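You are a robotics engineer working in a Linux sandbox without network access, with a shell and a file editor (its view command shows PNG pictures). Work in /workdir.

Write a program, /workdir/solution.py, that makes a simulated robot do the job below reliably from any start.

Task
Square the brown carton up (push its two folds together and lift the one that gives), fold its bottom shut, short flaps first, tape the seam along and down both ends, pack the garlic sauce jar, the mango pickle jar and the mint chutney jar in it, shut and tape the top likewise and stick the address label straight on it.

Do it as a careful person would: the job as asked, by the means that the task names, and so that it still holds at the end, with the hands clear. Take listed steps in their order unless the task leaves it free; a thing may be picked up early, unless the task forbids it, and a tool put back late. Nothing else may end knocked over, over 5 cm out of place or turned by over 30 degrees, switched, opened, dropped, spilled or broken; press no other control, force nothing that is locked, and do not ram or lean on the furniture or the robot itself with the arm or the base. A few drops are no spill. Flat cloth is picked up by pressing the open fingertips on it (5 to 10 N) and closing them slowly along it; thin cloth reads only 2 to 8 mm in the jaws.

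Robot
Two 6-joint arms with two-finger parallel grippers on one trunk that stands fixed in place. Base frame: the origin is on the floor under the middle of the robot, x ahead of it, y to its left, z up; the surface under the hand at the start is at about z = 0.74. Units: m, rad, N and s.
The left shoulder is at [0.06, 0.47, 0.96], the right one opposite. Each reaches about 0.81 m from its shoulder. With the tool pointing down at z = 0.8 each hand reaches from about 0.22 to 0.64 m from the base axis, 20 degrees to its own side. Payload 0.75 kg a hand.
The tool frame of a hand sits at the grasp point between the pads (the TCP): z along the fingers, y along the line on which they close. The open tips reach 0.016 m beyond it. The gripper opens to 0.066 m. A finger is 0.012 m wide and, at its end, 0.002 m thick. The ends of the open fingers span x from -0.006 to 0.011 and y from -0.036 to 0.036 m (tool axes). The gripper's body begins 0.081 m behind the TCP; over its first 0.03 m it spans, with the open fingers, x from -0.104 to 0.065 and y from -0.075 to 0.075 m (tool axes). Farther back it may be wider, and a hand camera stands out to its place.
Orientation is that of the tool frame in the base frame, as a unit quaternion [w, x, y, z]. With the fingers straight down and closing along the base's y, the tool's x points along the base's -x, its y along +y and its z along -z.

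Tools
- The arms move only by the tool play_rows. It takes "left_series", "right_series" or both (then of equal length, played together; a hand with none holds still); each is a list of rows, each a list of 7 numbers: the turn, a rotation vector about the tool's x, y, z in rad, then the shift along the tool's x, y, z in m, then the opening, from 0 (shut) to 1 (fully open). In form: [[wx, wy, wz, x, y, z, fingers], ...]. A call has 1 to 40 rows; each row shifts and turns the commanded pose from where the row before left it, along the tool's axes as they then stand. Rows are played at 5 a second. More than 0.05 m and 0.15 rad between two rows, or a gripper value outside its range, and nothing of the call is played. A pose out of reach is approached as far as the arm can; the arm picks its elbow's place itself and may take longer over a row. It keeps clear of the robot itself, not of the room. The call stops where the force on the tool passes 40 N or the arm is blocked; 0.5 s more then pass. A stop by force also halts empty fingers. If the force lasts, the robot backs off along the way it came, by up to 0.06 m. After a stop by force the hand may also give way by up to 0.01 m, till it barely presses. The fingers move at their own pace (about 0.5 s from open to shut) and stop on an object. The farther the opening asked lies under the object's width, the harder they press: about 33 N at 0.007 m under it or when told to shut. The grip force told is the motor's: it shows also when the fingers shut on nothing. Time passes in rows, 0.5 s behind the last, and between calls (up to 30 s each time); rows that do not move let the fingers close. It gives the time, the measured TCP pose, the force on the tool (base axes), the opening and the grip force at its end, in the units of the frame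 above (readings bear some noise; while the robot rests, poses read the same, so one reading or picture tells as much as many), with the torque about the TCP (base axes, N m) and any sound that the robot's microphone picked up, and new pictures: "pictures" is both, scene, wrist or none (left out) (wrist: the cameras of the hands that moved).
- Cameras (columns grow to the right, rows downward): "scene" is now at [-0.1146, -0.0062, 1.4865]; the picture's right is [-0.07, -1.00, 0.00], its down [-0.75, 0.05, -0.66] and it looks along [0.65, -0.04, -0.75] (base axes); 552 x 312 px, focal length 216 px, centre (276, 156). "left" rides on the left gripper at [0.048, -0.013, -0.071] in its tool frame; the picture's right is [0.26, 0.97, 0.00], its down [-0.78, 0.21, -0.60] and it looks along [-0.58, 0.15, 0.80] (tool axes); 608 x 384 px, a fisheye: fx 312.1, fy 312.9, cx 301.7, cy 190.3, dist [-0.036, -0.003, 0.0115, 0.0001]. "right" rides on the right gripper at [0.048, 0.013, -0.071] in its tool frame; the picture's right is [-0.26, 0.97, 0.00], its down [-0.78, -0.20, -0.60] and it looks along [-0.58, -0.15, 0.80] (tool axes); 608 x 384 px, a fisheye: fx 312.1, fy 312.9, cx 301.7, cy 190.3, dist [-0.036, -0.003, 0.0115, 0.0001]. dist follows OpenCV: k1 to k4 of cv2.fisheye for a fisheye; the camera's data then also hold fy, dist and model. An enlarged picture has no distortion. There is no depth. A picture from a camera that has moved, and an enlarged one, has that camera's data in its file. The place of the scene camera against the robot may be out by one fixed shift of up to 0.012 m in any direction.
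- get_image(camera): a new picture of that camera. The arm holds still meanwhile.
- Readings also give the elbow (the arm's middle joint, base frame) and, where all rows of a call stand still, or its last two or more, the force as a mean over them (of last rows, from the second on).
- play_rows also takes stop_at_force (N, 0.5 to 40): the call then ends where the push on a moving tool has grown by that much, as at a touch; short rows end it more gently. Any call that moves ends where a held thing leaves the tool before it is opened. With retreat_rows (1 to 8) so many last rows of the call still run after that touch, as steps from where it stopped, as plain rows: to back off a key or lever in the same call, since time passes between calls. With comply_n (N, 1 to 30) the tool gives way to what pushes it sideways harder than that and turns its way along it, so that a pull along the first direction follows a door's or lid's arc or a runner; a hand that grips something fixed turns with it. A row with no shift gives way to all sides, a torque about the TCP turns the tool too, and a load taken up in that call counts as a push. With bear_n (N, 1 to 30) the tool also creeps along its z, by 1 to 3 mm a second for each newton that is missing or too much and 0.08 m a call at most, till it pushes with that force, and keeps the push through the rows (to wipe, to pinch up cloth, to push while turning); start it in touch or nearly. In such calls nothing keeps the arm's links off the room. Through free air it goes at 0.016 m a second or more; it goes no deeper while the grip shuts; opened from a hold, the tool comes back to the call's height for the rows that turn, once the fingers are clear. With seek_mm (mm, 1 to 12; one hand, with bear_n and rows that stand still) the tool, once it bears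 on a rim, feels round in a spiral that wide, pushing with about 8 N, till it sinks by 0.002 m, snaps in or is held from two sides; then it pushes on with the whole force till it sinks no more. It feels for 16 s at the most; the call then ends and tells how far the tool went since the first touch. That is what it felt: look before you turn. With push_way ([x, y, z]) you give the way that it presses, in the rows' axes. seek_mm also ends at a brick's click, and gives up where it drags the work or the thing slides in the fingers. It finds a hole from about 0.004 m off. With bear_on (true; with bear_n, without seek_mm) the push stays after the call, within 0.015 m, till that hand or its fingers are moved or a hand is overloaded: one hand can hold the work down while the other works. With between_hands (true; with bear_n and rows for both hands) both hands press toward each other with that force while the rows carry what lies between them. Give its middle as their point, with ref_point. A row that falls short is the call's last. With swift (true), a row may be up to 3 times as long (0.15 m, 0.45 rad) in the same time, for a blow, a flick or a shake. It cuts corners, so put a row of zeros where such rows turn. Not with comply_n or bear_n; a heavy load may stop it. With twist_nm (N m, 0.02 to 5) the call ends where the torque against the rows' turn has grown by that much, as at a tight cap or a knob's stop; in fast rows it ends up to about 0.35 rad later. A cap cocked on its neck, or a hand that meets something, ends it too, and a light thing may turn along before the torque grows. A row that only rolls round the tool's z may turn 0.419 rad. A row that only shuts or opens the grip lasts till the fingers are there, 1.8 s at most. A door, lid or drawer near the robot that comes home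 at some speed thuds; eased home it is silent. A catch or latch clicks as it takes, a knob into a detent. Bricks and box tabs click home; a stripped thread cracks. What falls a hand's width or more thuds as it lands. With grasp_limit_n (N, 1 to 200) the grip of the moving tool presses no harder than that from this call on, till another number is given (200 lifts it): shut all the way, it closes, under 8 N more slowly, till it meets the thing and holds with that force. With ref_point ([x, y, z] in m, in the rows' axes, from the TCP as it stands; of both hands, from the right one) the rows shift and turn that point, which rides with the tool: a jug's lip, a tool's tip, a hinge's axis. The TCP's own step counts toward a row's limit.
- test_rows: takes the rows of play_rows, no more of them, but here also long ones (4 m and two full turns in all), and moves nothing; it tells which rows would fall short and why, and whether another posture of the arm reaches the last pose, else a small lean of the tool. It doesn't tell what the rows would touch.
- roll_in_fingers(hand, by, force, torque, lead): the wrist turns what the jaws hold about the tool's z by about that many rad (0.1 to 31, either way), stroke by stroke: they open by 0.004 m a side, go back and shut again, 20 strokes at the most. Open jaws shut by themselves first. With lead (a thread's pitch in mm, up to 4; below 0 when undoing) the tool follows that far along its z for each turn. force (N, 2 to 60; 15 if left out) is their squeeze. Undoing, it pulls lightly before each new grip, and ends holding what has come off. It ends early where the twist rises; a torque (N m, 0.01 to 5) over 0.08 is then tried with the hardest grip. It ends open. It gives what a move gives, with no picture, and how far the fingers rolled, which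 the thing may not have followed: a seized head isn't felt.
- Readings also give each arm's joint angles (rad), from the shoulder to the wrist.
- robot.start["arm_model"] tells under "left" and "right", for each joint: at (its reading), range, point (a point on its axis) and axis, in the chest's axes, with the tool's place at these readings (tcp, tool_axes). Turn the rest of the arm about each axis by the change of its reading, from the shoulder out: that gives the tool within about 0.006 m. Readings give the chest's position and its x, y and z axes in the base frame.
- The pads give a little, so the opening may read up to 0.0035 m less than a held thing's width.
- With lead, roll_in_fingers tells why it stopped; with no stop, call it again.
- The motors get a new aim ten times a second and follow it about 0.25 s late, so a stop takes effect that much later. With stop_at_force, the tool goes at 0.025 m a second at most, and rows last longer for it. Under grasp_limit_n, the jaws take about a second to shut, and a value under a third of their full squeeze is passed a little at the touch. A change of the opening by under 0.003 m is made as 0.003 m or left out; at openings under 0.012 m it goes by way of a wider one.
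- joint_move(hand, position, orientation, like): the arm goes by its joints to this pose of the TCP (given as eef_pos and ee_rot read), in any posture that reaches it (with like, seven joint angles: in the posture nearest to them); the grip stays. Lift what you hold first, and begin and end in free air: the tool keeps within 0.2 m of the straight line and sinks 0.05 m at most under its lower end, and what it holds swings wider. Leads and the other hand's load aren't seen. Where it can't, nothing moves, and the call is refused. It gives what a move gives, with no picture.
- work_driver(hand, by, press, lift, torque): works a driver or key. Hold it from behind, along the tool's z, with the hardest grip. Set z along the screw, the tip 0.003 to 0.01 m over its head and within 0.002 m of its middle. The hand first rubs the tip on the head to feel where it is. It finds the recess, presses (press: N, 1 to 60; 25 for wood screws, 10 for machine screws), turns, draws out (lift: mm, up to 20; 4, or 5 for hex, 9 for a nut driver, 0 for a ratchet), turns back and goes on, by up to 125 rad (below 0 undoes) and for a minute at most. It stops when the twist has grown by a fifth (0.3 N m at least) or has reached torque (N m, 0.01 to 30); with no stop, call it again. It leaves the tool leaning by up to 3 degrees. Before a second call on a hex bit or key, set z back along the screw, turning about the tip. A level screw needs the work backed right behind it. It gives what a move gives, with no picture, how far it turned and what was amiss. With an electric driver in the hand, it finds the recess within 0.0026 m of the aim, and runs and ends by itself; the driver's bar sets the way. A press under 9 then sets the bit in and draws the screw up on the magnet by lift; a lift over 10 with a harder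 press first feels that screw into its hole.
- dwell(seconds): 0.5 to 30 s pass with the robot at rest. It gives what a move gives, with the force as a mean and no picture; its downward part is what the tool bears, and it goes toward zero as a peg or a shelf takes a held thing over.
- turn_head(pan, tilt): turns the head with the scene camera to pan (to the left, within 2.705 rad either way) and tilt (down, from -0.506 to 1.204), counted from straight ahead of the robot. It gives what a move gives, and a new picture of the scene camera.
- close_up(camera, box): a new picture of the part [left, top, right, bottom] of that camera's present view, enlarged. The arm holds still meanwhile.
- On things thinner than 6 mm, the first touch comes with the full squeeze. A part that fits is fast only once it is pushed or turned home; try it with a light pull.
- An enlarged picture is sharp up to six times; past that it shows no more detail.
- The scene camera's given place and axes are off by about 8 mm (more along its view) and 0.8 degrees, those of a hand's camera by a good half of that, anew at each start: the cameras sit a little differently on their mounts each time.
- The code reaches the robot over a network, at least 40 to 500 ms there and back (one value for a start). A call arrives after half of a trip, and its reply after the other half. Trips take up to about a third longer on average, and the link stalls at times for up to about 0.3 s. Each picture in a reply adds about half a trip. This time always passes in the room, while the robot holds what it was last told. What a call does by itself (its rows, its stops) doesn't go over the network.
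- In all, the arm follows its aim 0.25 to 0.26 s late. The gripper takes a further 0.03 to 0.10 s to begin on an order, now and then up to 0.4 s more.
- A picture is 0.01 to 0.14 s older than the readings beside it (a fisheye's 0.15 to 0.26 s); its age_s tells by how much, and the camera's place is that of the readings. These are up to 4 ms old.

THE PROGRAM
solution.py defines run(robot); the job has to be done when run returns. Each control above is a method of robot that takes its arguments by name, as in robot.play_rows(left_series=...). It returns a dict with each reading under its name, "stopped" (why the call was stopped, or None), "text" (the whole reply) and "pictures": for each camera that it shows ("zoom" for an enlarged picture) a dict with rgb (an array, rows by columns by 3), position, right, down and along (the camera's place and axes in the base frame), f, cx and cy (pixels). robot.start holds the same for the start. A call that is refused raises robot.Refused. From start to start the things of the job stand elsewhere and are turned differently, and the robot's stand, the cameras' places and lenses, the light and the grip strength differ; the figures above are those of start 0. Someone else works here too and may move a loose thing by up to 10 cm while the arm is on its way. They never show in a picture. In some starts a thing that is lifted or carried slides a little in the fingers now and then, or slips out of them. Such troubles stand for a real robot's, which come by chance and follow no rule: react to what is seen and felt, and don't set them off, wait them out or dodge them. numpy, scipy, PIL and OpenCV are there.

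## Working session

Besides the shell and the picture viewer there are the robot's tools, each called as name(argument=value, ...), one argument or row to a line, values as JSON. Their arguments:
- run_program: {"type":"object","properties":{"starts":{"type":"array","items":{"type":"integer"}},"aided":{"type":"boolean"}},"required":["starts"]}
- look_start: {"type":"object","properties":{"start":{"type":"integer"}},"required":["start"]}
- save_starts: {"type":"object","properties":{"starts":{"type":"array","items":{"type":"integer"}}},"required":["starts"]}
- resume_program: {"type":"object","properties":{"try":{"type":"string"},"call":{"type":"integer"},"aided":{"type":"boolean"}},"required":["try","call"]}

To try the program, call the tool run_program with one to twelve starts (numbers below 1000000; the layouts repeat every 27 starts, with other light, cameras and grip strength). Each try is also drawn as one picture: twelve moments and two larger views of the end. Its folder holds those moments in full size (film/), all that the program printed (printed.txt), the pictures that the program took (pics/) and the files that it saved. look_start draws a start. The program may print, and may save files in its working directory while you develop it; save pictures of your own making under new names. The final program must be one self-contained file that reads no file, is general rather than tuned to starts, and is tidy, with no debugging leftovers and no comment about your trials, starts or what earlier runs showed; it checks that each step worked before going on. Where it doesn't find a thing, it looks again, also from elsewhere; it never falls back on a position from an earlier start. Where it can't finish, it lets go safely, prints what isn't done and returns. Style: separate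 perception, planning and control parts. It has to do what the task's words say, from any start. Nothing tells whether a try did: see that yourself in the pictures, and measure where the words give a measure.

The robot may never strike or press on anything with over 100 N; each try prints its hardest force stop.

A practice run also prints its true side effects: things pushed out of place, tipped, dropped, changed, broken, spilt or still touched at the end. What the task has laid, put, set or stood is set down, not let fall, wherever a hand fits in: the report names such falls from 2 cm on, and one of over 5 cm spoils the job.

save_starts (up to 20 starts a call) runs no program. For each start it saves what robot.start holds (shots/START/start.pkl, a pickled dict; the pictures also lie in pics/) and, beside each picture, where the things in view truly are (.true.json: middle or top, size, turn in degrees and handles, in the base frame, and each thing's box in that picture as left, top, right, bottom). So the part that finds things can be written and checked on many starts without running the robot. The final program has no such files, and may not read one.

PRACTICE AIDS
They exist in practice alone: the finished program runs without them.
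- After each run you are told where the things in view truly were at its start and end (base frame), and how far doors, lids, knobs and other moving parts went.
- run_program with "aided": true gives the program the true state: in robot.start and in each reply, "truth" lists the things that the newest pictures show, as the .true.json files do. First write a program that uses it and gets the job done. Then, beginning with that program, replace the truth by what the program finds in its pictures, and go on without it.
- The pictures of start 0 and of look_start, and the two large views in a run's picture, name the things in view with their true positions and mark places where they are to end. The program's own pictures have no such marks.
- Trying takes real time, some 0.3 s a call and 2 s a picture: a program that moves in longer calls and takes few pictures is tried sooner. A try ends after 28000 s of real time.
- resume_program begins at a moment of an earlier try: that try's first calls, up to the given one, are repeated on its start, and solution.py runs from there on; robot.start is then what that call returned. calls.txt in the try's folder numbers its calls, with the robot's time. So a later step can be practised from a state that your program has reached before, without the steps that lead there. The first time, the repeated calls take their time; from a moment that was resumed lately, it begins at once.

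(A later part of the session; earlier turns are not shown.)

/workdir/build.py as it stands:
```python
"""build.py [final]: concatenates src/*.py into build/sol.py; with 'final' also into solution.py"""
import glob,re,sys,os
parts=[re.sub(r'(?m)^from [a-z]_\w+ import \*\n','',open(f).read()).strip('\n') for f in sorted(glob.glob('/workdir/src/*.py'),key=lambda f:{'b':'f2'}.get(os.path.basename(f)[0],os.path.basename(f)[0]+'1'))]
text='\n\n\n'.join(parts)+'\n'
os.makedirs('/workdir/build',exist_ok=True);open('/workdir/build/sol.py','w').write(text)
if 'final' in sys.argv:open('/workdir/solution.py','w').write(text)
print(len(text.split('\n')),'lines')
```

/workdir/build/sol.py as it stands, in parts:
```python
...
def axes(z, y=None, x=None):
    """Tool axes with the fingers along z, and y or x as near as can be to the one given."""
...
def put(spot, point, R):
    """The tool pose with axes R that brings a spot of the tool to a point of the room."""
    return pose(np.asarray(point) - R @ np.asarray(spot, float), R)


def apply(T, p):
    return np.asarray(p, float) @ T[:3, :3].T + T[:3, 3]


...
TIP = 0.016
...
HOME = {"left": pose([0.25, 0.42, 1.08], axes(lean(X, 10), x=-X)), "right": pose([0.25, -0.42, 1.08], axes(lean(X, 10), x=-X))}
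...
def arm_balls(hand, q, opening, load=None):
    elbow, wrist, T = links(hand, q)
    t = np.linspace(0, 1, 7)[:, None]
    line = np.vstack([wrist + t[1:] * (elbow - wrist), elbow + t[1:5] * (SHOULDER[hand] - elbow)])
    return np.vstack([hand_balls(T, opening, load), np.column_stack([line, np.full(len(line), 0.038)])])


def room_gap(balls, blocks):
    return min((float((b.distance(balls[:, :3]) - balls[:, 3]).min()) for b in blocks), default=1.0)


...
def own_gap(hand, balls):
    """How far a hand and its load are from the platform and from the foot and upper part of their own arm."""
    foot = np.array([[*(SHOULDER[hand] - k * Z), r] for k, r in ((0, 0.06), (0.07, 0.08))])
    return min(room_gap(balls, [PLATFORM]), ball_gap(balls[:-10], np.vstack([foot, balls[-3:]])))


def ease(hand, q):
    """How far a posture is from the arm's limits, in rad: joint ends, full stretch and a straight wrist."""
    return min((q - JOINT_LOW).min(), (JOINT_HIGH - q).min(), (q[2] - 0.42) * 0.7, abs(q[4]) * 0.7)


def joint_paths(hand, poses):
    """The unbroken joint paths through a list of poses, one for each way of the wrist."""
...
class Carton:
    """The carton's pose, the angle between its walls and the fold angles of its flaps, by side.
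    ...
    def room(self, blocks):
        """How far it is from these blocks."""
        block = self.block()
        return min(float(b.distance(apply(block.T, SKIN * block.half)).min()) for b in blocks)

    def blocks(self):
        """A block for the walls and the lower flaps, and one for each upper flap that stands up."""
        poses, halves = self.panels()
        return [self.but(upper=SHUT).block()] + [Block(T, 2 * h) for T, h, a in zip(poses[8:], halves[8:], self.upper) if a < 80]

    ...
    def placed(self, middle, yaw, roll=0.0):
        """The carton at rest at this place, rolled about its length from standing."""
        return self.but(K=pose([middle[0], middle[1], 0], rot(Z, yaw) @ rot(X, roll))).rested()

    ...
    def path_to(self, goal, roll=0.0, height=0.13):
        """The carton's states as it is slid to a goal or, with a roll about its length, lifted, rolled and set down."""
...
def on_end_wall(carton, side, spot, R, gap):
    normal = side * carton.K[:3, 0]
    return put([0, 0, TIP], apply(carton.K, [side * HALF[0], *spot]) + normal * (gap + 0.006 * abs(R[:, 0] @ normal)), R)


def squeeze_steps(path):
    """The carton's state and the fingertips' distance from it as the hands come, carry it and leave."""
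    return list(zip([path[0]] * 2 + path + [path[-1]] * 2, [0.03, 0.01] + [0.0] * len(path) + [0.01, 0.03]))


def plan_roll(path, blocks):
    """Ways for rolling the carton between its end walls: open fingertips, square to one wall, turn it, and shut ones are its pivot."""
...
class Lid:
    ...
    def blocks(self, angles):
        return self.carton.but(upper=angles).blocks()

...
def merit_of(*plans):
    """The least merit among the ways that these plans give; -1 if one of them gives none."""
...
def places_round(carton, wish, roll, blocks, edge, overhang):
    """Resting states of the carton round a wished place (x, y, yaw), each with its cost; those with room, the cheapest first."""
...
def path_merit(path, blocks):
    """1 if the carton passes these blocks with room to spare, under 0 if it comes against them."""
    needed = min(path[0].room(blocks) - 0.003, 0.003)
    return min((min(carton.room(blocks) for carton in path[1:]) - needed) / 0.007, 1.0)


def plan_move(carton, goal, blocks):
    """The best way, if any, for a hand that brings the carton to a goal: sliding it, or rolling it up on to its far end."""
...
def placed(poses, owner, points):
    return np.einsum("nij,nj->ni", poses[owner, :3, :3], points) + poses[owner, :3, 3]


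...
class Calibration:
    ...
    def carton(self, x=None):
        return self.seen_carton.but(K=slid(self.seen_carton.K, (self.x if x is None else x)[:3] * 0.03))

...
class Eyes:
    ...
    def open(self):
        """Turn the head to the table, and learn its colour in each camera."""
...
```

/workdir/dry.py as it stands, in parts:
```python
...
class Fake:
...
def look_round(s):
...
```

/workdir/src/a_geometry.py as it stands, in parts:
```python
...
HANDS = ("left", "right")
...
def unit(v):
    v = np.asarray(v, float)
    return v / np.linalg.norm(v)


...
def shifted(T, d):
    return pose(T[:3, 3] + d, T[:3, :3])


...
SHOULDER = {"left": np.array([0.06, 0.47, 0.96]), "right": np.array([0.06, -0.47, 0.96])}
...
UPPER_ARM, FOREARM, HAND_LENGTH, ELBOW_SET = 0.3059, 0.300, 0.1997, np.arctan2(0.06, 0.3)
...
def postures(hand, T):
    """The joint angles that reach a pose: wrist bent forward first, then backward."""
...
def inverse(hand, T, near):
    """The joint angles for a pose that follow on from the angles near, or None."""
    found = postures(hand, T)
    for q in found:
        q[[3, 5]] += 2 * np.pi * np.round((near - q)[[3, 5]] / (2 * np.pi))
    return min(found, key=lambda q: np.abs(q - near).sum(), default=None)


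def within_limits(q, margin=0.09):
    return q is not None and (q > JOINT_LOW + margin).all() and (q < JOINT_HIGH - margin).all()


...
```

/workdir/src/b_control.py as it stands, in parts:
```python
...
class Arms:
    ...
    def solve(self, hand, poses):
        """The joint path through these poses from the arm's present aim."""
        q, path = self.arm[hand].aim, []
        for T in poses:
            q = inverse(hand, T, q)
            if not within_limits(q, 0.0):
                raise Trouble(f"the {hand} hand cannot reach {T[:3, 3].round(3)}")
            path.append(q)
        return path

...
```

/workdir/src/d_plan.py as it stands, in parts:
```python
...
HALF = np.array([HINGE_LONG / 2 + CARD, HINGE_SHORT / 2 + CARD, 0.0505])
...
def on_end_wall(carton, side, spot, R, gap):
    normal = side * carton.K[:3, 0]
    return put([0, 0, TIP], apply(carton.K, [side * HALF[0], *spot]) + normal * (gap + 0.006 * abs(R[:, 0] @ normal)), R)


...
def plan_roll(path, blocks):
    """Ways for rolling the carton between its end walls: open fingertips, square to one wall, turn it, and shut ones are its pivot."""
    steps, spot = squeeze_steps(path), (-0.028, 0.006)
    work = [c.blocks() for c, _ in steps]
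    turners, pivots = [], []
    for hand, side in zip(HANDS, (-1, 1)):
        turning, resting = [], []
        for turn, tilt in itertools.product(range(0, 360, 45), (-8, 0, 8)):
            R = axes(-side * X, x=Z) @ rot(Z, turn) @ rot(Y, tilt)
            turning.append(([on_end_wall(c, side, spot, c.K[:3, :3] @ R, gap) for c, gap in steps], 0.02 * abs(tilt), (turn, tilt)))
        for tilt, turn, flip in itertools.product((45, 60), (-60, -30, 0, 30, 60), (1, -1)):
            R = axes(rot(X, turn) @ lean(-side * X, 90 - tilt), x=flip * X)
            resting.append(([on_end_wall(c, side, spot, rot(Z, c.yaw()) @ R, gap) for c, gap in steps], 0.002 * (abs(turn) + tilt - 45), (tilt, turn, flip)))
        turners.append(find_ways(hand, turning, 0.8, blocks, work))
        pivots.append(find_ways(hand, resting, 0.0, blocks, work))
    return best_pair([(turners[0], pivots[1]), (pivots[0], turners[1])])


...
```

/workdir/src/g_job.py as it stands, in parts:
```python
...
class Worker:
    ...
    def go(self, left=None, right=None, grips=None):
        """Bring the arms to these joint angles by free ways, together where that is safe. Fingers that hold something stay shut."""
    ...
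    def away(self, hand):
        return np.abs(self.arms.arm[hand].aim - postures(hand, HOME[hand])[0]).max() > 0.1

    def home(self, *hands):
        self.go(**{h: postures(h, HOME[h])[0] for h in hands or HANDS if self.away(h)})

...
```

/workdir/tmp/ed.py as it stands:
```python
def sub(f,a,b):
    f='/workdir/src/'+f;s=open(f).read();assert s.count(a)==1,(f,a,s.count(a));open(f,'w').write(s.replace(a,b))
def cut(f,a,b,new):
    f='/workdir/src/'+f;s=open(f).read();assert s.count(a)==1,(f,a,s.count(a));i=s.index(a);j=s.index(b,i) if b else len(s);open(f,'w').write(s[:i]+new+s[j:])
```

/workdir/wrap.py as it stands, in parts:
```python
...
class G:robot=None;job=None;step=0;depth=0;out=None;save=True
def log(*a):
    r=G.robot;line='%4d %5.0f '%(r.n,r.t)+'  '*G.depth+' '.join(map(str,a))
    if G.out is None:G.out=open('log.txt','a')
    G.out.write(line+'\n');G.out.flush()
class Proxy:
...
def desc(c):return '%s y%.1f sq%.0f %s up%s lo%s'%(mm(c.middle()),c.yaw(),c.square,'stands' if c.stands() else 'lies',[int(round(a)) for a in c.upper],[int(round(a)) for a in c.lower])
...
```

```bash
cd /workdir; grep -n "roll\|carry" runs/071_start0/solution.py | head; cat runs/071_start0/printed.txt | head -20 | cut -c1-200; cat > tmp/d1.py <<'E'
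import sys;sys.path.insert(0,'/workdir')
from dry import *
n=int(sys.argv[1]);G.n=n;G.out=open('/dev/null','w');G.robot=Proxy(Fake(n));job=Job(G.robot);job.look_round();t=job.table
c=Carton(np.eye(4),upper=SHUT).placed((0.395,-0.115),-39);B=t.blocks()
print([round(c.room([b]),3) for b in B])
P=places_round(c,(0.43,-0.14,-60),-90,B,t.edge,0.02);print(len(P))
for cost,g in P[:200:8]:
    path=c.path_to(g,-90);up=g.placed(PACKING.wish,PACKING.wish[2],180)
    print('%.3f'%cost,desc(g)[:28],'%.2f'%path_merit(path,B),'%.2f'%merit_of(lambda:plan_roll(path,B)),'%.2f'%merit_of(lambda:plan_move(g,up,B[:1])))
E
python3 tmp/d1.py 0
```

```text
10:    j.roll_over(path,plan_roll(path,tab.blocks()))
11:    b.save('rolled',carton=tab.carton)
14:    j.carry(path,plan_pinch(path,[4+NEAR],(0,),tab.blocks())[0])
(0, 0, 0, 0) (90, 90, 90, 90) 90.0 [[ 0.7481  0.6636  0.      0.4017]
 [-0.6636  0.7481  0.     -0.1191]
 [ 0.      0.      1.      0.861 ]
 [ 0.      0.      0.      1.    ]]
roll [((180, 8), -0.0), ((60, 0, 1), 0.97)]
0 sq=87.6 bb=90.3 fb=90.2 lb=90 rb=90 C[0.356, -0.171, 0.861] y-39 t90 l e[-4  0  0] F[-8 18  6] r e[ 6 -5  1] F[25  5 -3]
2 sq=87.6 bb=90.3 fb=90.2 lb=90 rb=90 C[0.358, -0.171, 0.9] y-43 t103 l e[-2  0 -2] F[ -1 -10 -10] r e[ 6 -7  2] F[24  5 -2]
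4 sq=87.6 bb=90.3 fb=90.2 lb=89.9 rb=89.9 C[0.369, -0.167, 0.934] y-50 t129 l e[-2  0 -3] F[ 2 -9 -9] r e[ 5 -8 -1] F[21  2 -2]
6 sq=87.6 bb=90.2 fb=90.2 lb=89.9 rb=89.9 C[0.391, -0.158, 0.935] y-56 t154 l e[-2 -1 -3] F[-8 14  7] r e[ 5 -9 -1] F[ 6 -2  5]
8 sq=87.6 bb=90.2 fb=90.2 lb=89.9 rb=89.9 C[0.425, -0.144, 0.937] y-61 t178 l e[ 0  2 -2] F[-11  13   6] r e[ 4 -8 -2] F[14 -1  3]
10 sq=87.6 bb=90.2 bt=1.3 fb=90.2 lb=89.9 rb=89.9 C[0.426, -0.142, 0.885] y-60 t180 l e[ 2 -1  7] F[ 5 -8 -8] r e[-1 -1  1] F[-19  -5   1]
12 sq=87.6 bb=90.2 bt=1.3 fb=90.2 lb=89.9 rb=89.9 C[0.426, -0.142, 0.885] y-60 t180 l e[1 0 2] F[  6 -10 -11] r e[-2 -1  1] F[-20  -4   0]
carton moved by [-2. -4. -0.] yaw -0.2 turn 0.3
    sq=87.6 bt=1.3 fb=90.2 rb=89.9 C[0.426, -0.142, 0.885] y-60 t180
saved rolled t 390.8
carry [((6, 45, 1, 0), 0.68)]
pinched 0.0030 sq=87.6 bb=90.2 bt=1.3 fb=90.2 ft=4.2 lb=89.9 C[0.426, -0.142, 0.885] y-60 t180 l e[-3  2  0] F[ 4 -2  0] r e[ 0 -1 -3] F[-6 -5  6]
down sq=87.6 bb=90.2 bt=1.2 fb=90.2 lb=89.8 C[0.45, -0.059, 0.792] y-90 t90 l e[-3  2  0] F[ 2 -2  0] r e[ 0 -1  3] F[ 6  2 10]
carton moved by [-2. -2. -2.] yaw -0.1 turn 0.3
    sq=87.6 bt=1.2 C[0.45, -0.059, 0.792] y-90 t90
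[0.449, 0.409, 0.254, 0.319, 0.241, 0.164, 0.143, 0.19, 0.217, 0.184, 0.258, 0.27]
896
0.000 (430 -140 814) y-60.0 sq90 l 1.00 -1.00 0.86
0.042 (445 -125 814) y-60.0 sq90 l 1.00 -1.00 0.86
0.065 (430 -125 814) y-53.0 sq90 l 1.00 -1.00 0.91
0.067 (445 -110 814) y-60.0 sq90 l 1.00 -1.00 0.86
0.070 (430 -140 814) y-46.0 sq90 l 1.00 -1.00 0.91
0.077 (445 -155 814) y-53.0 sq90 l 1.00 -1.00 0.91
0.095 (415 -95 814) y-60.0 sq90 li 1.00 -1.00 0.86
0.095 (400 -140 814) y-67.0 sq90 l 1.00 -1.00 0.31
0.100 (445 -140 814) y-74.0 sq90 l 1.00 -1.00 0.36
0.102 (445 -110 814) y-53.0 sq90 l 1.00 -1.00 0.91
0.102 (445 -170 814) y-67.0 sq90 l 1.00 -1.00 0.86
0.108 (460 -185 814) y-60.0 sq90 l 1.00 -1.00 0.91
0.112 (445 -155 814) y-74.0 sq90 l 1.00 -1.00 0.36
0.120 (460 -170 814) y-53.0 sq90 l 1.00 -1.00 0.91
0.124 (415 -200 814) y-60.0 sq90 l 1.00 -1.00 0.86
0.127 (475 -95 814) y-60.0 sq90 li 1.00 -1.00 0.91
0.130 (475 -155 814) y-67.0 sq90 l 1.00 -1.00 0.86
0.130 (400 -140 814) y-74.0 sq90 l 1.00 -1.00 0.31
0.134 (460 -200 814) y-60.0 sq90 l 1.00 -1.00 0.91
0.137 (400 -125 814) y-74.0 sq90 l 1.00 -1.00 0.31
0.137 (445 -170 814) y-46.0 sq90 l 1.00 -1.00 0.91
0.140 (445 -140 814) y-38.0 sq90 l 1.00 -1.00 0.95
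0.143 (400 -185 814) y-67.0 sq90 l 1.00 -1.00 0.31
0.150 (475 -200 814) y-60.0 sq90 l 1.00 -1.00 0.91
0.152 (415 -155 814) y-38.0 sq90 l 1.00 -1.00 0.94
```

```bash
cd /workdir; cat > tmp/dd.py <<'E'
import sys;sys.path.insert(0,'/workdir')
from dry import *
def setup(n):
    G.n=n;G.out=open('/dev/null','w');G.robot=Proxy(Fake(n));job=Job(G.robot);job.look_round();return job,job.table
def explain(hand,poses,opening,blocks,work=None,load=None):
    for path in joint_paths(hand,poses) or [None]:
        if path is None:print('  no path');continue
        r=[]
        for i,q in enumerate(path):
            b=arm_balls(hand,q,opening,load);r.append([ease(hand,q)/.25,room_gap(b,blocks)/.03,own_gap(hand,b)/.03,(0.01+room_gap(b[FINGERS:FINGERS+len(HAND_BALLS)],[TABLE_TOP]+(work[i] if work else [])))/.03])
        r=np.array(r);print('  ease/room/own/work',r.min(0).round(2),r.argmin(0),'of',len(r),path[0].round(1),path[-1].round(1))
E
cat > tmp/d1.py <<'E'
from dd import *
job,t=setup(0);B=t.blocks()
c=Carton(np.eye(4),upper=SHUT).placed((0.395,-0.115),-39)
g=c.placed((0.43,-0.14),-60,-90);path=c.path_to(g,-90);steps=squeeze_steps(path);work=[c.blocks() for c,_ in steps]
for spot in((-0.028,0.006),(-0.028,0.028)):
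  for turn,tilt in((180,8),(180,13),(0,-8),(0,-13),(135,10),(225,10),(45,-10),(315,-10)):
    R=axes(X,x=Z)@rot(Z,turn)@rot(Y,tilt);print(spot,turn,tilt);explain('left',[on_end_wall(c,-1,spot,c.K[:3,:3]@R,gap) for c,gap in steps],0.8,B,work)
E
cd tmp; python3 d1.py
```

```text
(-0.028, 0.006) 180 8
  ease/room/own/work [ 1.49  0.66 -0.25  1.16] [11 13  0 13] of 14 [ 1.5  0.7  1.9  0.9 -1.1 -0.4] [ 0.9  0.8  2.  -0.3 -1.2  1.7]
(-0.028, 0.006) 180 13
  ease/room/own/work [ 1.45  0.71 -0.34  1.16] [11 13  0 12] of 14 [ 1.5  0.6  1.9  1.  -1.  -0.5] [ 0.9  0.8  1.9 -0.4 -1.2  1.7]
(-0.028, 0.006) 0 -8
  no path
(-0.028, 0.006) 0 -13
  no path
(-0.028, 0.006) 135 10
  ease/room/own/work [ 1.17  0.73 -0.33  0.31] [11 13  0 11] of 14 [ 1.4  0.7  2.   0.7 -1.1  0.5] [ 0.9  0.9  1.9 -0.3 -1.4  2.4]
(-0.028, 0.006) 225 10
  ease/room/own/work [ 1.79  2.05 -0.83  1.99] [11 13  0 12] of 14 [ 1.5  0.7  1.8  1.1 -1.1 -1.3] [ 0.9  0.7  2.  -0.3 -1.1  0.9]
(-0.028, 0.006) 45 -10
  no path
(-0.028, 0.006) 315 -10
  ease/room/own/work [ 1.17  1.83 -1.48  1.15] [11 11  0 13] of 14 [ 1.4  0.7  2.   0.7 -1.1 -2.7] [ 0.9  0.9  1.9 -0.3 -1.4 -0.7]
(-0.028, 0.028) 180 8
  ease/room/own/work [ 1.47  0.33 -0.02  1.16] [11 13  0 11] of 14 [ 1.5  0.6  1.9  0.9 -1.  -0.5] [ 0.8  0.8  2.  -0.4 -1.2  1.7]
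(-0.028, 0.028) 180 13
  ease/room/own/work [1.43 0.29 0.24 1.16] [11 13  0 12] of 14 [ 1.5  0.6  1.9  1.  -0.9 -0.5] [ 0.8  0.8  1.9 -0.5 -1.2  1.8]
(-0.028, 0.028) 0 -8
  no path
(-0.028, 0.028) 0 -13
  no path
(-0.028, 0.028) 135 10
  ease/room/own/work [1.15 0.41 0.09 0.31] [11 13  0 13] of 14 [ 1.4  0.6  2.   0.7 -1.   0.5] [ 0.9  0.9  1.9 -0.3 -1.4  2.4]
(-0.028, 0.028) 225 10
  ease/room/own/work [ 1.77  1.44 -0.1   1.99] [11 13  1 11] of 14 [ 1.5  0.7  1.9  1.1 -1.1 -1.3] [ 0.9  0.7  2.  -0.4 -1.1  0.9]
(-0.028, 0.028) 45 -10
  no path
(-0.028, 0.028) 315 -10
  ease/room/own/work [ 1.15  1.41 -0.75  1.15] [11 11  0 13] of 14 [ 1.4  0.6  2.   0.7 -1.  -2.7] [ 0.9  0.9  1.9 -0.3 -1.4 -0.7]
```

```bash
cd /workdir/tmp; python3 - <<'E'
from ed import *
sub('d_plan.py','''    return put([0, 0, TIP], apply(carton.K, [side * HALF[0], *spot]) + normal * (gap + 0.006 * abs(R[:, 0] @ normal)), R)''',
'''    point = apply(carton.K, [side * HALF[0], *spot]) + max(gap - 0.01, 0) * Z
    return put([0, 0, TIP], point + normal * (gap + 0.006 * abs(R[:, 0] @ normal)), R)''')
sub('d_plan.py','squeeze_steps(path), (-0.028, 0.006)','squeeze_steps(path), (-0.028, 0.024)')
sub('d_plan.py','itertools.product(range(0, 360, 45), (-8, 0, 8))','itertools.product((-30, -15, 0, 15, 30, 150, 165, 180, 195, 210), (-10, 0, 10))')
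E
cd ..; python3 build.py; (python3 dry.py 0 1 3 4 21 > tmp/o1.txt & python3 dry.py 22 23 24 25 26 > tmp/o2.txt; wait); cat tmp/o1.txt tmp/o2.txt | cut -c1-250 | uniq -c
```

```text
2547 lines
      1 layout 0
      1 [304] The carton is packed, taped and labelled.
      1 steps 0:6 1:70 2:155 3:303 4:344 5:509 6:586 7:740 8:792 cpu 22
      1 layout 1
      1 [311] The carton is packed, taped and labelled.
      1 steps 0:5 1:84 2:165 3:315 4:359 5:524 6:596 7:749 8:801 cpu 47
      1 layout 3
      1 [310] The carton is packed, taped and labelled.
      1 steps 0:6 1:84 2:172 3:316 4:357 5:518 6:595 7:743 8:794 cpu 71
      1 layout 4
      1 [32] Trouble in squaring the carton up: the left hand cannot reach [ 0.458 -0.091  0.747]
      1 [300] The carton is packed, taped and labelled.
      1 steps 0:5 1:85 2:163 3:309 4:353 5:498 6:569 7:718 8:775 cpu 109
      1 layout 21
      1 [313] The carton is packed, taped and labelled.
      1 steps 0:5 1:84 2:171 3:321 4:365 5:524 6:601 7:756 8:808 cpu 133
      1 layout 22
      1 [300] The carton is packed, taped and labelled.
      1 steps 0:5 1:84 2:162 3:311 4:358 5:500 6:572 7:725 8:777 cpu 31
      1 layout 23
      1 [310] The carton is packed, taped and labelled.
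      1 steps 0:5 1:84 2:173 3:316 4:359 5:519 6:596 7:745 8:797 cpu 56
      1 layout 24
      1 [306] The carton is packed, taped and labelled.
      1 steps 0:5 1:70 2:156 3:300 4:341 5:507 6:583 7:732 8:788 cpu 82
      1 layout 25
      1 [313] The carton is packed, taped and labelled.
      1 steps 0:6 1:84 2:171 3:321 4:364 5:530 6:607 7:761 8:814 cpu 105
      1 layout 26
      1 [45] Trouble in squaring the carton up: the left hand cannot reach [ 0.388 -0.151  0.747]
      1 [315] The carton is packed, taped and labelled.
      1 steps 0:5 1:127 2:206 3:357 4:400 5:541 6:621 7:772 8:836 cpu 146
```

```bash
cd /workdir/tmp; python3 - <<'E'
from ed import *
sub('a_geometry.py','''def within_limits(q, margin=0.09):''','''def drawn_in(hand, T, most=0.02):
    """A pose that is just out of reach, drawn toward the shoulder till it is in reach."""
    d = T[:3, 3] - T[:3, 2] * HAND_LENGTH - SHOULDER[hand]
    return shifted(T, -unit(d) * np.clip(np.linalg.norm(d) - (UPPER_ARM + FOREARM - 0.003), 0, most))


def within_limits(q, margin=0.09):''')
sub('b_control.py','q = inverse(hand, T, q)\n','q = inverse(hand, drawn_in(hand, T), q)\n')
sub('g_job.py','''        self.go(**{h: postures(h, HOME[h])[0] for h in hands or HANDS if self.away(h)})''','''        self.go(**{h: postures(h, HOME[h])[0] for h in hands or HANDS if self.away(h)})''')
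E
cd ..; python3 build.py; cat > solution.py <<'E'
import sys
sys.path.insert(0, '/workdir')
from wrap import run
E
echo '{"until":3}' > cfg.json
```

```text
2553 lines
```

run_program(
  starts=[216,217,219,221],
  aided=true,
)

```text
start 216: the program ran to its end; ended at 506 s after 281 calls; force stops 1, the hardest at 40 N; side effects: none; picture: runs/082_start216/film.png
truly, at the start (base frame, m): brown carton middle [0.442, -0.068, 0.742], turned -69.0 degrees; garlic sauce jar middle [0.42, 0.348, 0.782], turned -90.0 degrees; brown carton inside top [0.401, -0.085, 0.813], turned -69.0 degrees; mango pickle jar middle [0.42, 0.268, 0.782], turned -90.0 degrees; mint chutney jar middle [0.42, 0.188, 0.782], turned -90.0 degrees; address label middle [0.56, 0.224, 0.815], turned -101.0 degrees; brown carton left bottom flap middle [0.353, -0.066, 0.748], turned to 0.0 degrees (shut 90.0, open 0.0); brown carton front bottom flap middle [0.362, -0.1, 0.742], turned to 0.0 degrees (shut 90.0, open 0.0); brown carton left wall middle [0.429, -0.036, 0.748], turned to 2.0 degrees (shut 90.0, open 0.0); brown carton left top flap middle [0.506, -0.005, 0.748], turned to 0.0 degrees (shut 90.0, open 0.0); brown carton back bottom flap middle [0.413, -0.23, 0.751], turned to 0.0 degrees (shut 90.0, open 0.0); brown carton front top flap middle [0.523, -0.037, 0.742], turned to 0.0 degrees (shut 90.0, open 0.0); brown carton back wall middle [0.494, -0.199, 0.751], turned to 178.0 degrees (shut 90.0, open 0.0); preserves board middle [0.42, 0.268, 0.744], turned -90.0 degrees; brown carton back top flap middle [0.574, -0.167, 0.751], turned to 0.0 degrees (shut 90.0, open 0.0); label feeder middle [0.592, 0.217, 0.777], turned -101.0 degrees
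truly, at the end (base frame, m): brown carton middle [0.469, -0.13, 0.742], turned -67.0 degrees; garlic sauce jar middle [0.42, 0.348, 0.782], turned -90.0 degrees; brown carton inside top [0.428, -0.147, 0.813], turned -67.0 degrees; mango pickle jar middle [0.42, 0.268, 0.782], turned -90.0 degrees; mint chutney jar middle [0.42, 0.188, 0.782], turned -90.0 degrees; address label middle [0.56, 0.224, 0.815], turned -101.0 degrees; striped tea towel middle [0.016, 0.63, 0.987], its own corners [[0.157, 0.637, 0.862], [-0.118, 0.643, 0.861], [-0.118, 0.621, 0.87], [0.155, 0.625, 0.869]], 6% lying open; brown carton back bottom flap middle [0.443, -0.292, 0.751], turned to 0.0 degrees (shut 90.0, open 0.0); red tape gun middle [0.477, -0.486, 0.769], turned 16.0 degrees; preserves board middle [0.42, 0.268, 0.744], turned -90.0 degrees; brown carton front bottom flap middle [0.389, -0.163, 0.742], turned to 0.0 degrees (shut 90.0, open 0.0)
truly, parts that move: brown carton left bottom flap turns from 90 (shut) to 0 (open) degrees: 0 at the start, 0 to 0 on the way, 0 at the end; brown carton front bottom flap turns from 90 (shut) to 0 (open) degrees: 0 at the start, 0 to 0 on the way, 0 at the end; brown carton left wall turns from 90 (shut) to 0 (open) degrees: 2 at the start, 2 to 2 on the way, 2 at the end; brown carton left top flap turns from 90 (shut) to 0 (open) degrees: 0 at the start, 0 to 0 on the way, 0 at the end; brown carton back bottom flap turns from 90 (shut) to 0 (open) degrees: 0 at the start, 0 to 0 on the way, 0 at the end; brown carton front top flap turns from 90 (shut) to 0 (open) degrees: 0 at the start, 0 to 0 on the way, 0 at the end; brown carton back wall turns from 90 (shut) to 0 (open) degrees: 178 at the start, 178 to 178 on the way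, 178 at the end; brown carton back top flap turns from 90 (shut) to 0 (open) degrees: 0 at the start, 0 to 0 on the way, 0 at the end
[116] Trouble in squaring the carton up: the carton has not stayed square
[163] Trouble in squaring the carton up: the carton has not stayed square
[179] Trouble in squaring the carton up: stopped in row 4 (right hand): the force on the tool passed its limit at 40 N (the readings are from after the stop)
[232] Trouble in squaring the carton up: the carton has not stayed square
[281] Trouble in squaring the carton up: the carton has not stayed square
[281] Not done: squaring the carton up, folding the bottom shut, taping the bottom, turning the carton over, packing the jars, folding the top shut, taping the top, sticking the label on
steps 0:149 1:505 cpu 22

start 217: the program ran to its end; ended at 24 s after 48 calls; force stops 0; side effects: none; picture: runs/082_start217/film.png
truly, at the start (base frame, m): garlic sauce jar middle [0.437, 0.245, 0.782], turned -115.0 degrees; brown carton inside top [0.431, -0.105, 0.813], turned -97.0 degrees; mango pickle jar middle [0.403, 0.172, 0.782], turned -115.0 degrees; mint chutney jar middle [0.369, 0.1, 0.782], turned -115.0 degrees; address label middle [0.591, 0.178, 0.815], turned -105.0 degrees; brown carton front bottom flap middle [0.389, -0.1, 0.742], turned to 0.0 degrees (shut 90.0, open 0.0); brown carton left bottom flap middle [0.397, -0.065, 0.748], turned to 0.0 degrees (shut 90.0, open 0.0); brown carton back bottom flap middle [0.372, -0.238, 0.751], turned to 0.0 degrees (shut 90.0, open 0.0); brown carton left wall middle [0.479, -0.075, 0.748], turned to 2.0 degrees (shut 90.0, open 0.0); brown carton back wall middle [0.458, -0.249, 0.751], turned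 to 178.0 degrees (shut 90.0, open 0.0); preserves board middle [0.403, 0.172, 0.744], turned -115.0 degrees; brown carton left top flap middle [0.561, -0.085, 0.748], turned to 0.0 degrees (shut 90.0, open 0.0); brown carton front top flap middle [0.561, -0.121, 0.742], turned to 0.0 degrees (shut 90.0, open 0.0); brown carton back top flap middle [0.544, -0.259, 0.751], turned to 0.0 degrees (shut 90.0, open 0.0)
truly, at the end (base frame, m): brown carton middle [0.475, -0.11, 0.742], turned -97.0 degrees; garlic sauce jar middle [0.437, 0.245, 0.782], turned -115.0 degrees; brown carton inside top [0.431, -0.105, 0.813], turned -97.0 degrees; mango pickle jar middle [0.403, 0.172, 0.782], turned -115.0 degrees; mint chutney jar middle [0.369, 0.1, 0.782], turned -115.0 degrees; address label middle [0.591, 0.178, 0.815], turned -105.0 degrees; striped tea towel middle [0.016, 0.63, 0.987], its own corners [[0.157, 0.637, 0.862], [-0.118, 0.643, 0.861], [-0.118, 0.621, 0.87], [0.156, 0.625, 0.869]], 6% lying open; red tape gun middle [0.459, -0.518, 0.769], turned 26.0 degrees; brown carton back bottom flap middle [0.372, -0.238, 0.751], turned to 0.0 degrees (shut 90.0, open 0.0); brown carton back wall middle [0.458, -0.249, 0.751], turned to 178.0 degrees (shut 90.0, open 0.0); preserves board middle [0.403, 0.172, 0.744], turned -115.0 degrees
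truly, parts that move: brown carton front bottom flap turns from 90 (shut) to 0 (open) degrees: 0 at the start, 0 to 0 on the way, 0 at the end; brown carton left bottom flap turns from 90 (shut) to 0 (open) degrees: 0 at the start, 0 to 0 on the way, 0 at the end; brown carton back bottom flap turns from 90 (shut) to 0 (open) degrees: 0 at the start, 0 to 0 on the way, 0 at the end; brown carton left wall turns from 90 (shut) to 0 (open) degrees: 2 at the start, 2 to 2 on the way, 2 at the end; brown carton back wall turns from 90 (shut) to 0 (open) degrees: 178 at the start, 178 to 178 on the way, 178 at the end; brown carton left top flap turns from 90 (shut) to 0 (open) degrees: 0 at the start, 0 to 0 on the way, 0 at the end; brown carton front top flap turns from 90 (shut) to 0 (open) degrees: 0 at the start, 0 to 0 on the way, 0 at the end; brown carton back top flap turns from 90 (shut) to 0 (open) degrees: 0 at the start, 0 to 0 on the way, 0 at the end
[12] Trouble in looking the table over: the leaflet is not to be seen
[21] Trouble in looking the table over: the leaflet is not to be seen
[30] Trouble in looking the table over: the leaflet is not to be seen
[39] Trouble in looking the table over: the leaflet is not to be seen
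[48] Trouble in looking the table over: the leaflet is not to be seen
[48] Not done: looking the table over, squaring the carton up, folding the bottom shut, taping the bottom, turning the carton over, packing the jars, folding the top shut, taping the top, sticking the label on
steps 0:21 cpu 7

start 219: the program ran to its end; ended at 631 s after 335 calls; force stops 4, the hardest at 40 N; side effects: none; picture: runs/082_start219/film.png
truly, at the start (base frame, m): brown carton middle [0.486, -0.062, 0.742], turned -98.0 degrees; garlic sauce jar middle [0.313, 0.415, 0.782], turned -81.0 degrees; brown carton inside top [0.442, -0.056, 0.813], turned -98.0 degrees; mango pickle jar middle [0.325, 0.336, 0.782], turned -81.0 degrees; mint chutney jar middle [0.337, 0.257, 0.782], turned -81.0 degrees; address label middle [0.492, 0.272, 0.815], turned -69.0 degrees; preserves board middle [0.325, 0.336, 0.744], turned -81.0 degrees; label feeder middle [0.523, 0.284, 0.777], turned -69.0 degrees; red napkin middle [0.578, 0.526, 0.755], its own corners [[0.609, 0.56, 0.741], [0.659, 0.51, 0.741], [0.622, 0.448, 0.741], [0.486, 0.602, 0.741]], 32% lying open; brown carton left bottom flap middle [0.409, -0.017, 0.748], turned to 0.0 degrees (shut 90.0, open 0.0); brown carton front bottom flap middle [0.401, -0.051, 0.742], turned to 0.0 degrees (shut 90.0, open 0.0); brown carton back bottom flap middle [0.382, -0.19, 0.751], turned to 0.0 degrees (shut 90.0, open 0.0); brown carton left wall middle [0.491, -0.027, 0.748], turned to 2.0 degrees (shut 90.0, open 0.0); brown carton back wall middle [0.468, -0.201, 0.751], turned to 178.0 degrees (shut 90.0, open 0.0); brown carton left top flap middle [0.573, -0.038, 0.748], turned to 0.0 degrees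 (shut 90.0, open 0.0); brown carton front top flap middle [0.572, -0.074, 0.742], turned to 0.0 degrees (shut 90.0, open 0.0)
truly, at the end (base frame, m): brown carton middle [0.269, 0.01, 0.861], turned -126.0 degrees; garlic sauce jar middle [0.313, 0.415, 0.782], turned -81.0 degrees; brown carton inside top [0.327, -0.032, 0.906], turned -126.0 degrees; mango pickle jar middle [0.325, 0.336, 0.782], turned -81.0 degrees; mint chutney jar middle [0.337, 0.257, 0.782], turned -81.0 degrees; address label middle [0.492, 0.272, 0.815], turned -69.0 degrees; preserves board middle [0.325, 0.336, 0.744], turned -81.0 degrees; brown carton right bottom flap middle [0.285, -0.09, 0.913], turned to 81.8 degrees (shut 90.0, open 0.0); brown carton right wall middle [0.264, -0.118, 0.861], turned to 89.9 degrees (shut 90.0, open 0.0); red tape gun middle [0.437, -0.395, 0.769], turned -13.0 degrees; brown carton back bottom flap middle [0.375, -0.066, 0.945], turned to 21.0 degrees (shut 90.0, open 0.0); brown carton right top flap middle [0.264, -0.118, 0.779], turned to -0.0 degrees (shut 90.0, open 0.0); label feeder middle [0.523, 0.284, 0.777], turned -69.0 degrees; striped tea towel middle [-0.034, 0.73, 0.987], its own corners [[0.107, 0.737, 0.862], [-0.168, 0.743, 0.861], [-0.168, 0.721, 0.87], [0.106, 0.725, 0.869]], 6% lying open; brown carton front bottom flap middle [0.279, 0.003, 0.945], turned to 21.4 degrees (shut 90.0, open 0.0); brown carton back wall middle [0.385, -0.074, 0.861], turned to 90.1 degrees (shut 90.0, open 0.0)
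truly, parts that move: brown carton left bottom flap turns from 90 (shut) to 0 (open) degrees: 0 at the start, 0 to 94.1 on the way, 81.8 at the end; brown carton front bottom flap turns from 90 (shut) to 0 (open) degrees: 0 at the start, 0 to 47.9 on the way, 21.4 at the end; brown carton back bottom flap turns from 90 (shut) to 0 (open) degrees: 0 at the start, 0 to 43.5 on the way, 21 at the end; brown carton left wall turns from 90 (shut) to 0 (open) degrees: 2 at the start, 2 to 135 on the way, 89.9 at the end; brown carton back wall turns from 90 (shut) to 0 (open) degrees: 178 at the start, 45 to 178 on the way, 90.1 at the end; brown carton left top flap turns from 90 (shut) to 0 (open) degrees: 0 at the start, 0 to 0 on the way, 0 at the end; brown carton front top flap turns from 90 (shut) to 0 (open) degrees: 0 at the start, -1.4 to 1 on the way, 0.3 at the end; brown carton right bottom flap turns from 90 (shut) to 0 (open) degrees: -0 at the start, -0 to 103.7 on the way, 81.8 at the end
[177] Trouble in folding the bottom shut: stopped in row 10 (left hand): the force on the tool passed its limit at 40 N (the readings are from after the stop)
[194] Trouble in folding the bottom shut: the hands find no way round the carton
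[233] Trouble in folding the bottom shut: stopped in row 11 (left hand): the force on the tool passed its limit at 40 N (the readings are from after the stop)
[286] Trouble in folding the bottom shut: stopped in row 11 (left hand): the force on the tool passed its limit at 40 N (the readings are from after the stop)
[330] Trouble in folding the bottom shut: stopped in row 11 (left hand): the force on the tool passed its limit at 40 N (the readings are from after the stop)
[335] Not done: folding the bottom shut, taping the bottom, turning the carton over, packing the jars, folding the top shut, taping the top, sticking the label on
steps 0:138 1:248 2:621 cpu 73

start 221: the program ran to its end; ended at 388 s after 210 calls; force stops 0; side effects: none; picture: runs/082_start221/film.png
truly, at the start (base frame, m): brown carton middle [0.456, -0.092, 0.742], turned -88.0 degrees; garlic sauce jar middle [0.414, 0.3, 0.782], turned -101.0 degrees; brown carton inside top [0.411, -0.093, 0.813], turned -88.0 degrees; mango pickle jar middle [0.398, 0.222, 0.782], turned -101.0 degrees; mint chutney jar middle [0.382, 0.143, 0.782], turned -101.0 degrees; address label middle [0.523, 0.158, 0.815], turned -84.0 degrees; brown carton left bottom flap middle [0.372, -0.059, 0.748], turned to 0.0 degrees (shut 90.0, open 0.0); brown carton front bottom flap middle [0.37, -0.094, 0.742], turned to 0.0 degrees (shut 90.0, open 0.0); brown carton left wall middle [0.455, -0.057, 0.748], turned to 2.0 degrees (shut 90.0, open 0.0); preserves board middle [0.398, 0.222, 0.744], turned -101.0 degrees; brown carton back bottom flap middle [0.374, -0.234, 0.751], turned to 0.0 degrees (shut 90.0, open 0.0); brown carton back wall middle [0.46, -0.232, 0.751], turned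 to 178.0 degrees (shut 90.0, open 0.0); brown carton left top flap middle [0.537, -0.054, 0.748], turned to 0.0 degrees (shut 90.0, open 0.0); label feeder middle [0.556, 0.162, 0.777], turned -84.0 degrees; brown carton front top flap middle [0.542, -0.089, 0.742], turned to 0.0 degrees (shut 90.0, open 0.0); brown carton back top flap middle [0.546, -0.229, 0.751], turned to 0.0 degrees (shut 90.0, open 0.0)
truly, at the end (base frame, m): brown carton middle [0.465, -0.194, 0.742], turned -91.0 degrees; garlic sauce jar middle [0.414, 0.3, 0.782], turned -101.0 degrees; brown carton inside top [0.421, -0.193, 0.813], turned -91.0 degrees; mango pickle jar middle [0.398, 0.222, 0.782], turned -101.0 degrees; mint chutney jar middle [0.382, 0.143, 0.782], turned -101.0 degrees; address label middle [0.523, 0.158, 0.815], turned -84.0 degrees; brown carton back bottom flap middle [0.378, -0.235, 0.879], turned to 0.0 degrees (shut 90.0, open 0.0); brown carton right bottom flap middle [0.381, -0.32, 0.81], turned to -0.0 degrees (shut 90.0, open 0.0); brown carton back wall middle [0.465, -0.236, 0.879], turned to 107.8 degrees (shut 90.0, open 0.0); brown carton right wall middle [0.463, -0.322, 0.81], turned to 72.2 degrees (shut 90.0, open 0.0); red tape gun middle [0.44, -0.417, 0.769], turned 14.0 degrees; striped tea towel middle [-0.034, 0.68, 0.987], its own corners [[0.107, 0.687, 0.862], [-0.168, 0.693, 0.861], [-0.168, 0.671, 0.87], [0.106, 0.675, 0.869]], 6% lying open; brown carton back top flap middle [0.551, -0.238, 0.879], turned to 0.0 degrees (shut 90.0, open 0.0); brown carton right top flap middle [0.546, -0.323, 0.81], turned to -0.0 degrees (shut 90.0, open 0.0); preserves board middle [0.398, 0.222, 0.744], turned -101.0 degrees; brown carton front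 bottom flap middle [0.379, -0.192, 0.742], turned to 0.1 degrees (shut 90.0, open 0.0)
truly, parts that move: brown carton left bottom flap turns from 90 (shut) to 0 (open) degrees: 0 at the start, 0 to 0 on the way, 0 at the end; brown carton front bottom flap turns from 90 (shut) to 0 (open) degrees: 0 at the start, 0 to 0.1 on the way, 0.1 at the end; brown carton left wall turns from 90 (shut) to 0 (open) degrees: 2 at the start, 2 to 135 on the way, 72 at the end; brown carton back bottom flap turns from 90 (shut) to 0 (open) degrees: 0 at the start, 0 to 0 on the way, 0 at the end; brown carton back wall turns from 90 (shut) to 0 (open) degrees: 178 at the start, 45 to 178 on the way, 107.8 at the end; brown carton left top flap turns from 90 (shut) to 0 (open) degrees: 0 at the start, 0 to 0 on the way, 0 at the end; brown carton front top flap turns from 90 (shut) to 0 (open) degrees: 0 at the start, 0 to 0 on the way, 0 at the end; brown carton back top flap turns from 90 (shut) to 0 (open) degrees: 0 at the start, 0 to 0 on the way, 0 at the end
[124] Trouble in squaring the carton up: the carton does not give
[176] Trouble in squaring the carton up: the carton has not stayed square
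[182] Trouble in squaring the carton up: the hands find no way round the carton
[187] Trouble in squaring the carton up: the hands find no way round the carton
[192] Trouble in squaring the carton up: the hands find no way round the carton
[210] Not done: squaring the carton up, folding the bottom shut, taping the bottom, turning the carton over, packing the jars, folding the top shut, taping the top, sticking the label on
steps 0:164 1:345 cpu 25
```

```bash
cd /workdir; for n in 216 221; do echo "--- $n"; cut -c1-190 runs/082_start$n/log.txt | grep -v "find_jar\|find_gun\|withdraw" | head -36; done; tail -4 runs/082_start217/log.txt | cut -c1-100; ls runs/082_start217/pics | head -30 | grep png | tr '\n' ' '
```

```text
--- 216
   2     2 == looking the table over
  16     7 find_carton (476 -143 753) y-68.4 sq8 lies up[0, 0, 0, 0] lo[0, 0, 0, 0]  
  76   149 find_carton (475 -137 752) y-68.5 sq7 lies up[0, 0, 0, 0] lo[0, 0, 0, 0]  
  76   149 look_round zero L[-0.1 -1.  -0.1 -0.2  0.1 -2.9] R[-2.4 -2.3  1.2  4.1 -0.5 -2.7] looks 16 [13s]
  76   149 == squaring the carton up
  76   149 > bring SQUARING
  76   149 > start l::0.44 r::1.00
  90   174 touch_folds slack (-9 0 0) 
  97   182 lift_fold (20, 0.048) 
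 116   228 find_carton (482 -152 752) y-67.7 sq7 lies up[0, 0, 0, 0] lo[0, 0, 0, 0]  
 116   228 PRINT Trouble in squaring the carton up: the carton has not stayed square
 116   228 > recover
 121   228   find_carton (482 -152 752) y-67.6 sq7 lies up[0, 0, 0, 0] lo[0, 0, 0, 0]  
 121   228 > bring SQUARING
 121   228 > start l::0.44 r::1.00
 126   241   settle left FAILED miss (-0 -1 -0) 
 137   255 touch_folds slack (-15 0 -2) 
 144   263 lift_fold (20, 0.048) 
 163   309 find_carton (492 -173 752) y-67.7 sq7 lies up[0, 0, 0, 0] lo[0, 0, 0, 0]  
 163   309 PRINT Trouble in squaring the carton up: the carton has not stayed square
 163   309 > recover
 168   309   find_carton (492 -173 752) y-67.7 sq7 lies up[0, 0, 0, 0] lo[0, 0, 0, 0]  
 168   309 > bring SQUARING
 168   309 > start l::0.44 r::0.87
 173   322   settle left FAILED miss (-0 2 -6) 
 177   327 STOPPED stopped in row 4 (right hand): the force on the tool passed its limit at 40 N (the readings are from after the stop); the commanded pose is now the measured one
 179   329 PRINT Trouble in squaring the carton up: stopped in row 4 (right hand): the force on the tool passed its limit at 40 N (the readings are from after the stop)
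 179   329 > recover
 189   339   find_carton (491 -173 753) y-68.0 sq8 lies up[0, 0, 0, 0] lo[0, 0, 0, 0]  
 189   339 > bring SQUARING
 189   339 > start l::0.44 r::0.92
 194   351   settle left FAILED miss (-1 1 3) 
 206   366 touch_folds slack (-10 0 -5) 
 213   374 lift_fold (20, 0.048) 
 232   421 find_carton (495 -180 752) y-67.7 sq7 lies up[0, 0, 0, 0] lo[0, 0, 0, 0]  
 232   421 PRINT Trouble in squaring the carton up: the carton has not stayed square
--- 221
   2     2 == looking the table over
  16     7 find_carton (472 -172 747) y-88.3 sq3 lies up[0, 0, 0, 0] lo[0, 0, 0, 0] | TRUE (458 -161 747) y-87.9 z[1.   0.04 0.03] sq2  
  39    72 add left not found 
  78   164 find_carton (459 -161 747) y-87.6 sq2 lies up[0, 0, 0, 0] lo[0, 0, 0, 0] | TRUE (458 -161 747) y-87.9 z[1.   0.04 0.03] sq2  
  78   164 look_round zero L[-1.2 -0.4  0.   2.8  1.3 -5.4] R[ 1.2  0.1 -0.2 -2.5 -0.8  1.9] looks 16 [9s]
  78   164 == squaring the carton up
  78   164 > bring SQUARING
  78   164   place [(410 -110 747) y-70.0 sq2 lies up[0, 0, 0, 0] lo[0, 0, 0, 0] 0.1468] [9s]
  78   164   > move_gun_aside
  78   164     > take_gun
  78   164       > start r:8:0.55
  89   198       grasp right tape gun gap 0.0218 miss (1 -0 -0) 
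  91   200     > lay_gun (420 -535 769)
  92   200       gun_grip (-39 -16 -9) beta 39.9 gap 0.0218 
 101   218     find_carton (459 -161 746) y-87.6 sq2 lies up[0, 0, 0, 0] lo[0, 0, 0, 0] | TRUE (458 -161 746) y-88.1 z[ 1.    0.03 -0.  ] sq2  
 101   218 > start l::0.33 r::0.93
 114   238 touch_folds slack (-4 0 -5) 
 124   252 PRINT Trouble in squaring the carton up: the carton does not give
 124   252 > recover
 135   263   find_carton (462 -169 747) y-87.6 sq3 lies up[0, 0, 0, 0] lo[0, 0, 0, 0] | TRUE (461 -169 746) y-87.9 z[ 1.    0.04 -0.  ] sq2  
 135   263 > bring SQUARING
 135   263 > start l::0.37 r::0.93
 140   276   settle left FAILED miss (2 0 -1) 
 148   286 touch_folds slack (-3 0 -6) 
 157   297 lift_fold (32, 0.04) 
 176   345 find_carton (468 -214 811) y-90.4 sq73 lies up[0, 0, 0, 0] lo[0, 0, 0, 0] | TRUE (465 -215 810) y-91.1 z[ 1.   -0.02 -0.  ] sq72  
 176   345 PRINT Trouble in squaring the carton up: the carton has not stayed square
 176   345 > recover
 182   345   find_carton (468 -214 811) y-90.4 sq73 lies up[0, 0, 0, 0] lo[0, 0, 0, 0] | TRUE (465 -215 810) y-91.1 z[ 1.   -0.02 -0.  ] sq72  
 182   345 PRINT Trouble in squaring the carton up: the hands find no way round the carton
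 182   345 > recover
 187   345   find_carton (468 -214 811) y-90.4 sq73 lies up[0, 0, 0, 0] lo[0, 0, 0, 0] | TRUE (465 -215 810) y-91.1 z[ 1.   -0.02 -0.  ] sq72  
 187   345 PRINT Trouble in squaring the carton up: the hands find no way round the carton
 187   345 > recover
 192   345   find_carton (468 -214 811) y-90.4 sq73 lies up[0, 0, 0, 0] lo[0, 0, 0, 0] | TRUE (465 -215 810) y-91.1 z[ 1.   -0.02 -0.  ] sq72  
 192   345 PRINT Trouble in squaring the carton up: the hands find no way round the carton
  39    17 > recover
  48    21 PRINT Trouble in looking the table over: the leaflet is not to be seen
  48    21 > give_up
  48    21 PRINT Not done: looking the table over, squaring the carton up, folding the bottom shut, 
000_left.png 000_right.png 000_scene.png 004_scene.png 005_left.png 006_right.png 007_zoom.png 008_zoom.png 009_zoom.png 010_zoom.png 011_left.png 012_right.png 013_scene.png 014_left.png 015_right.png 
```

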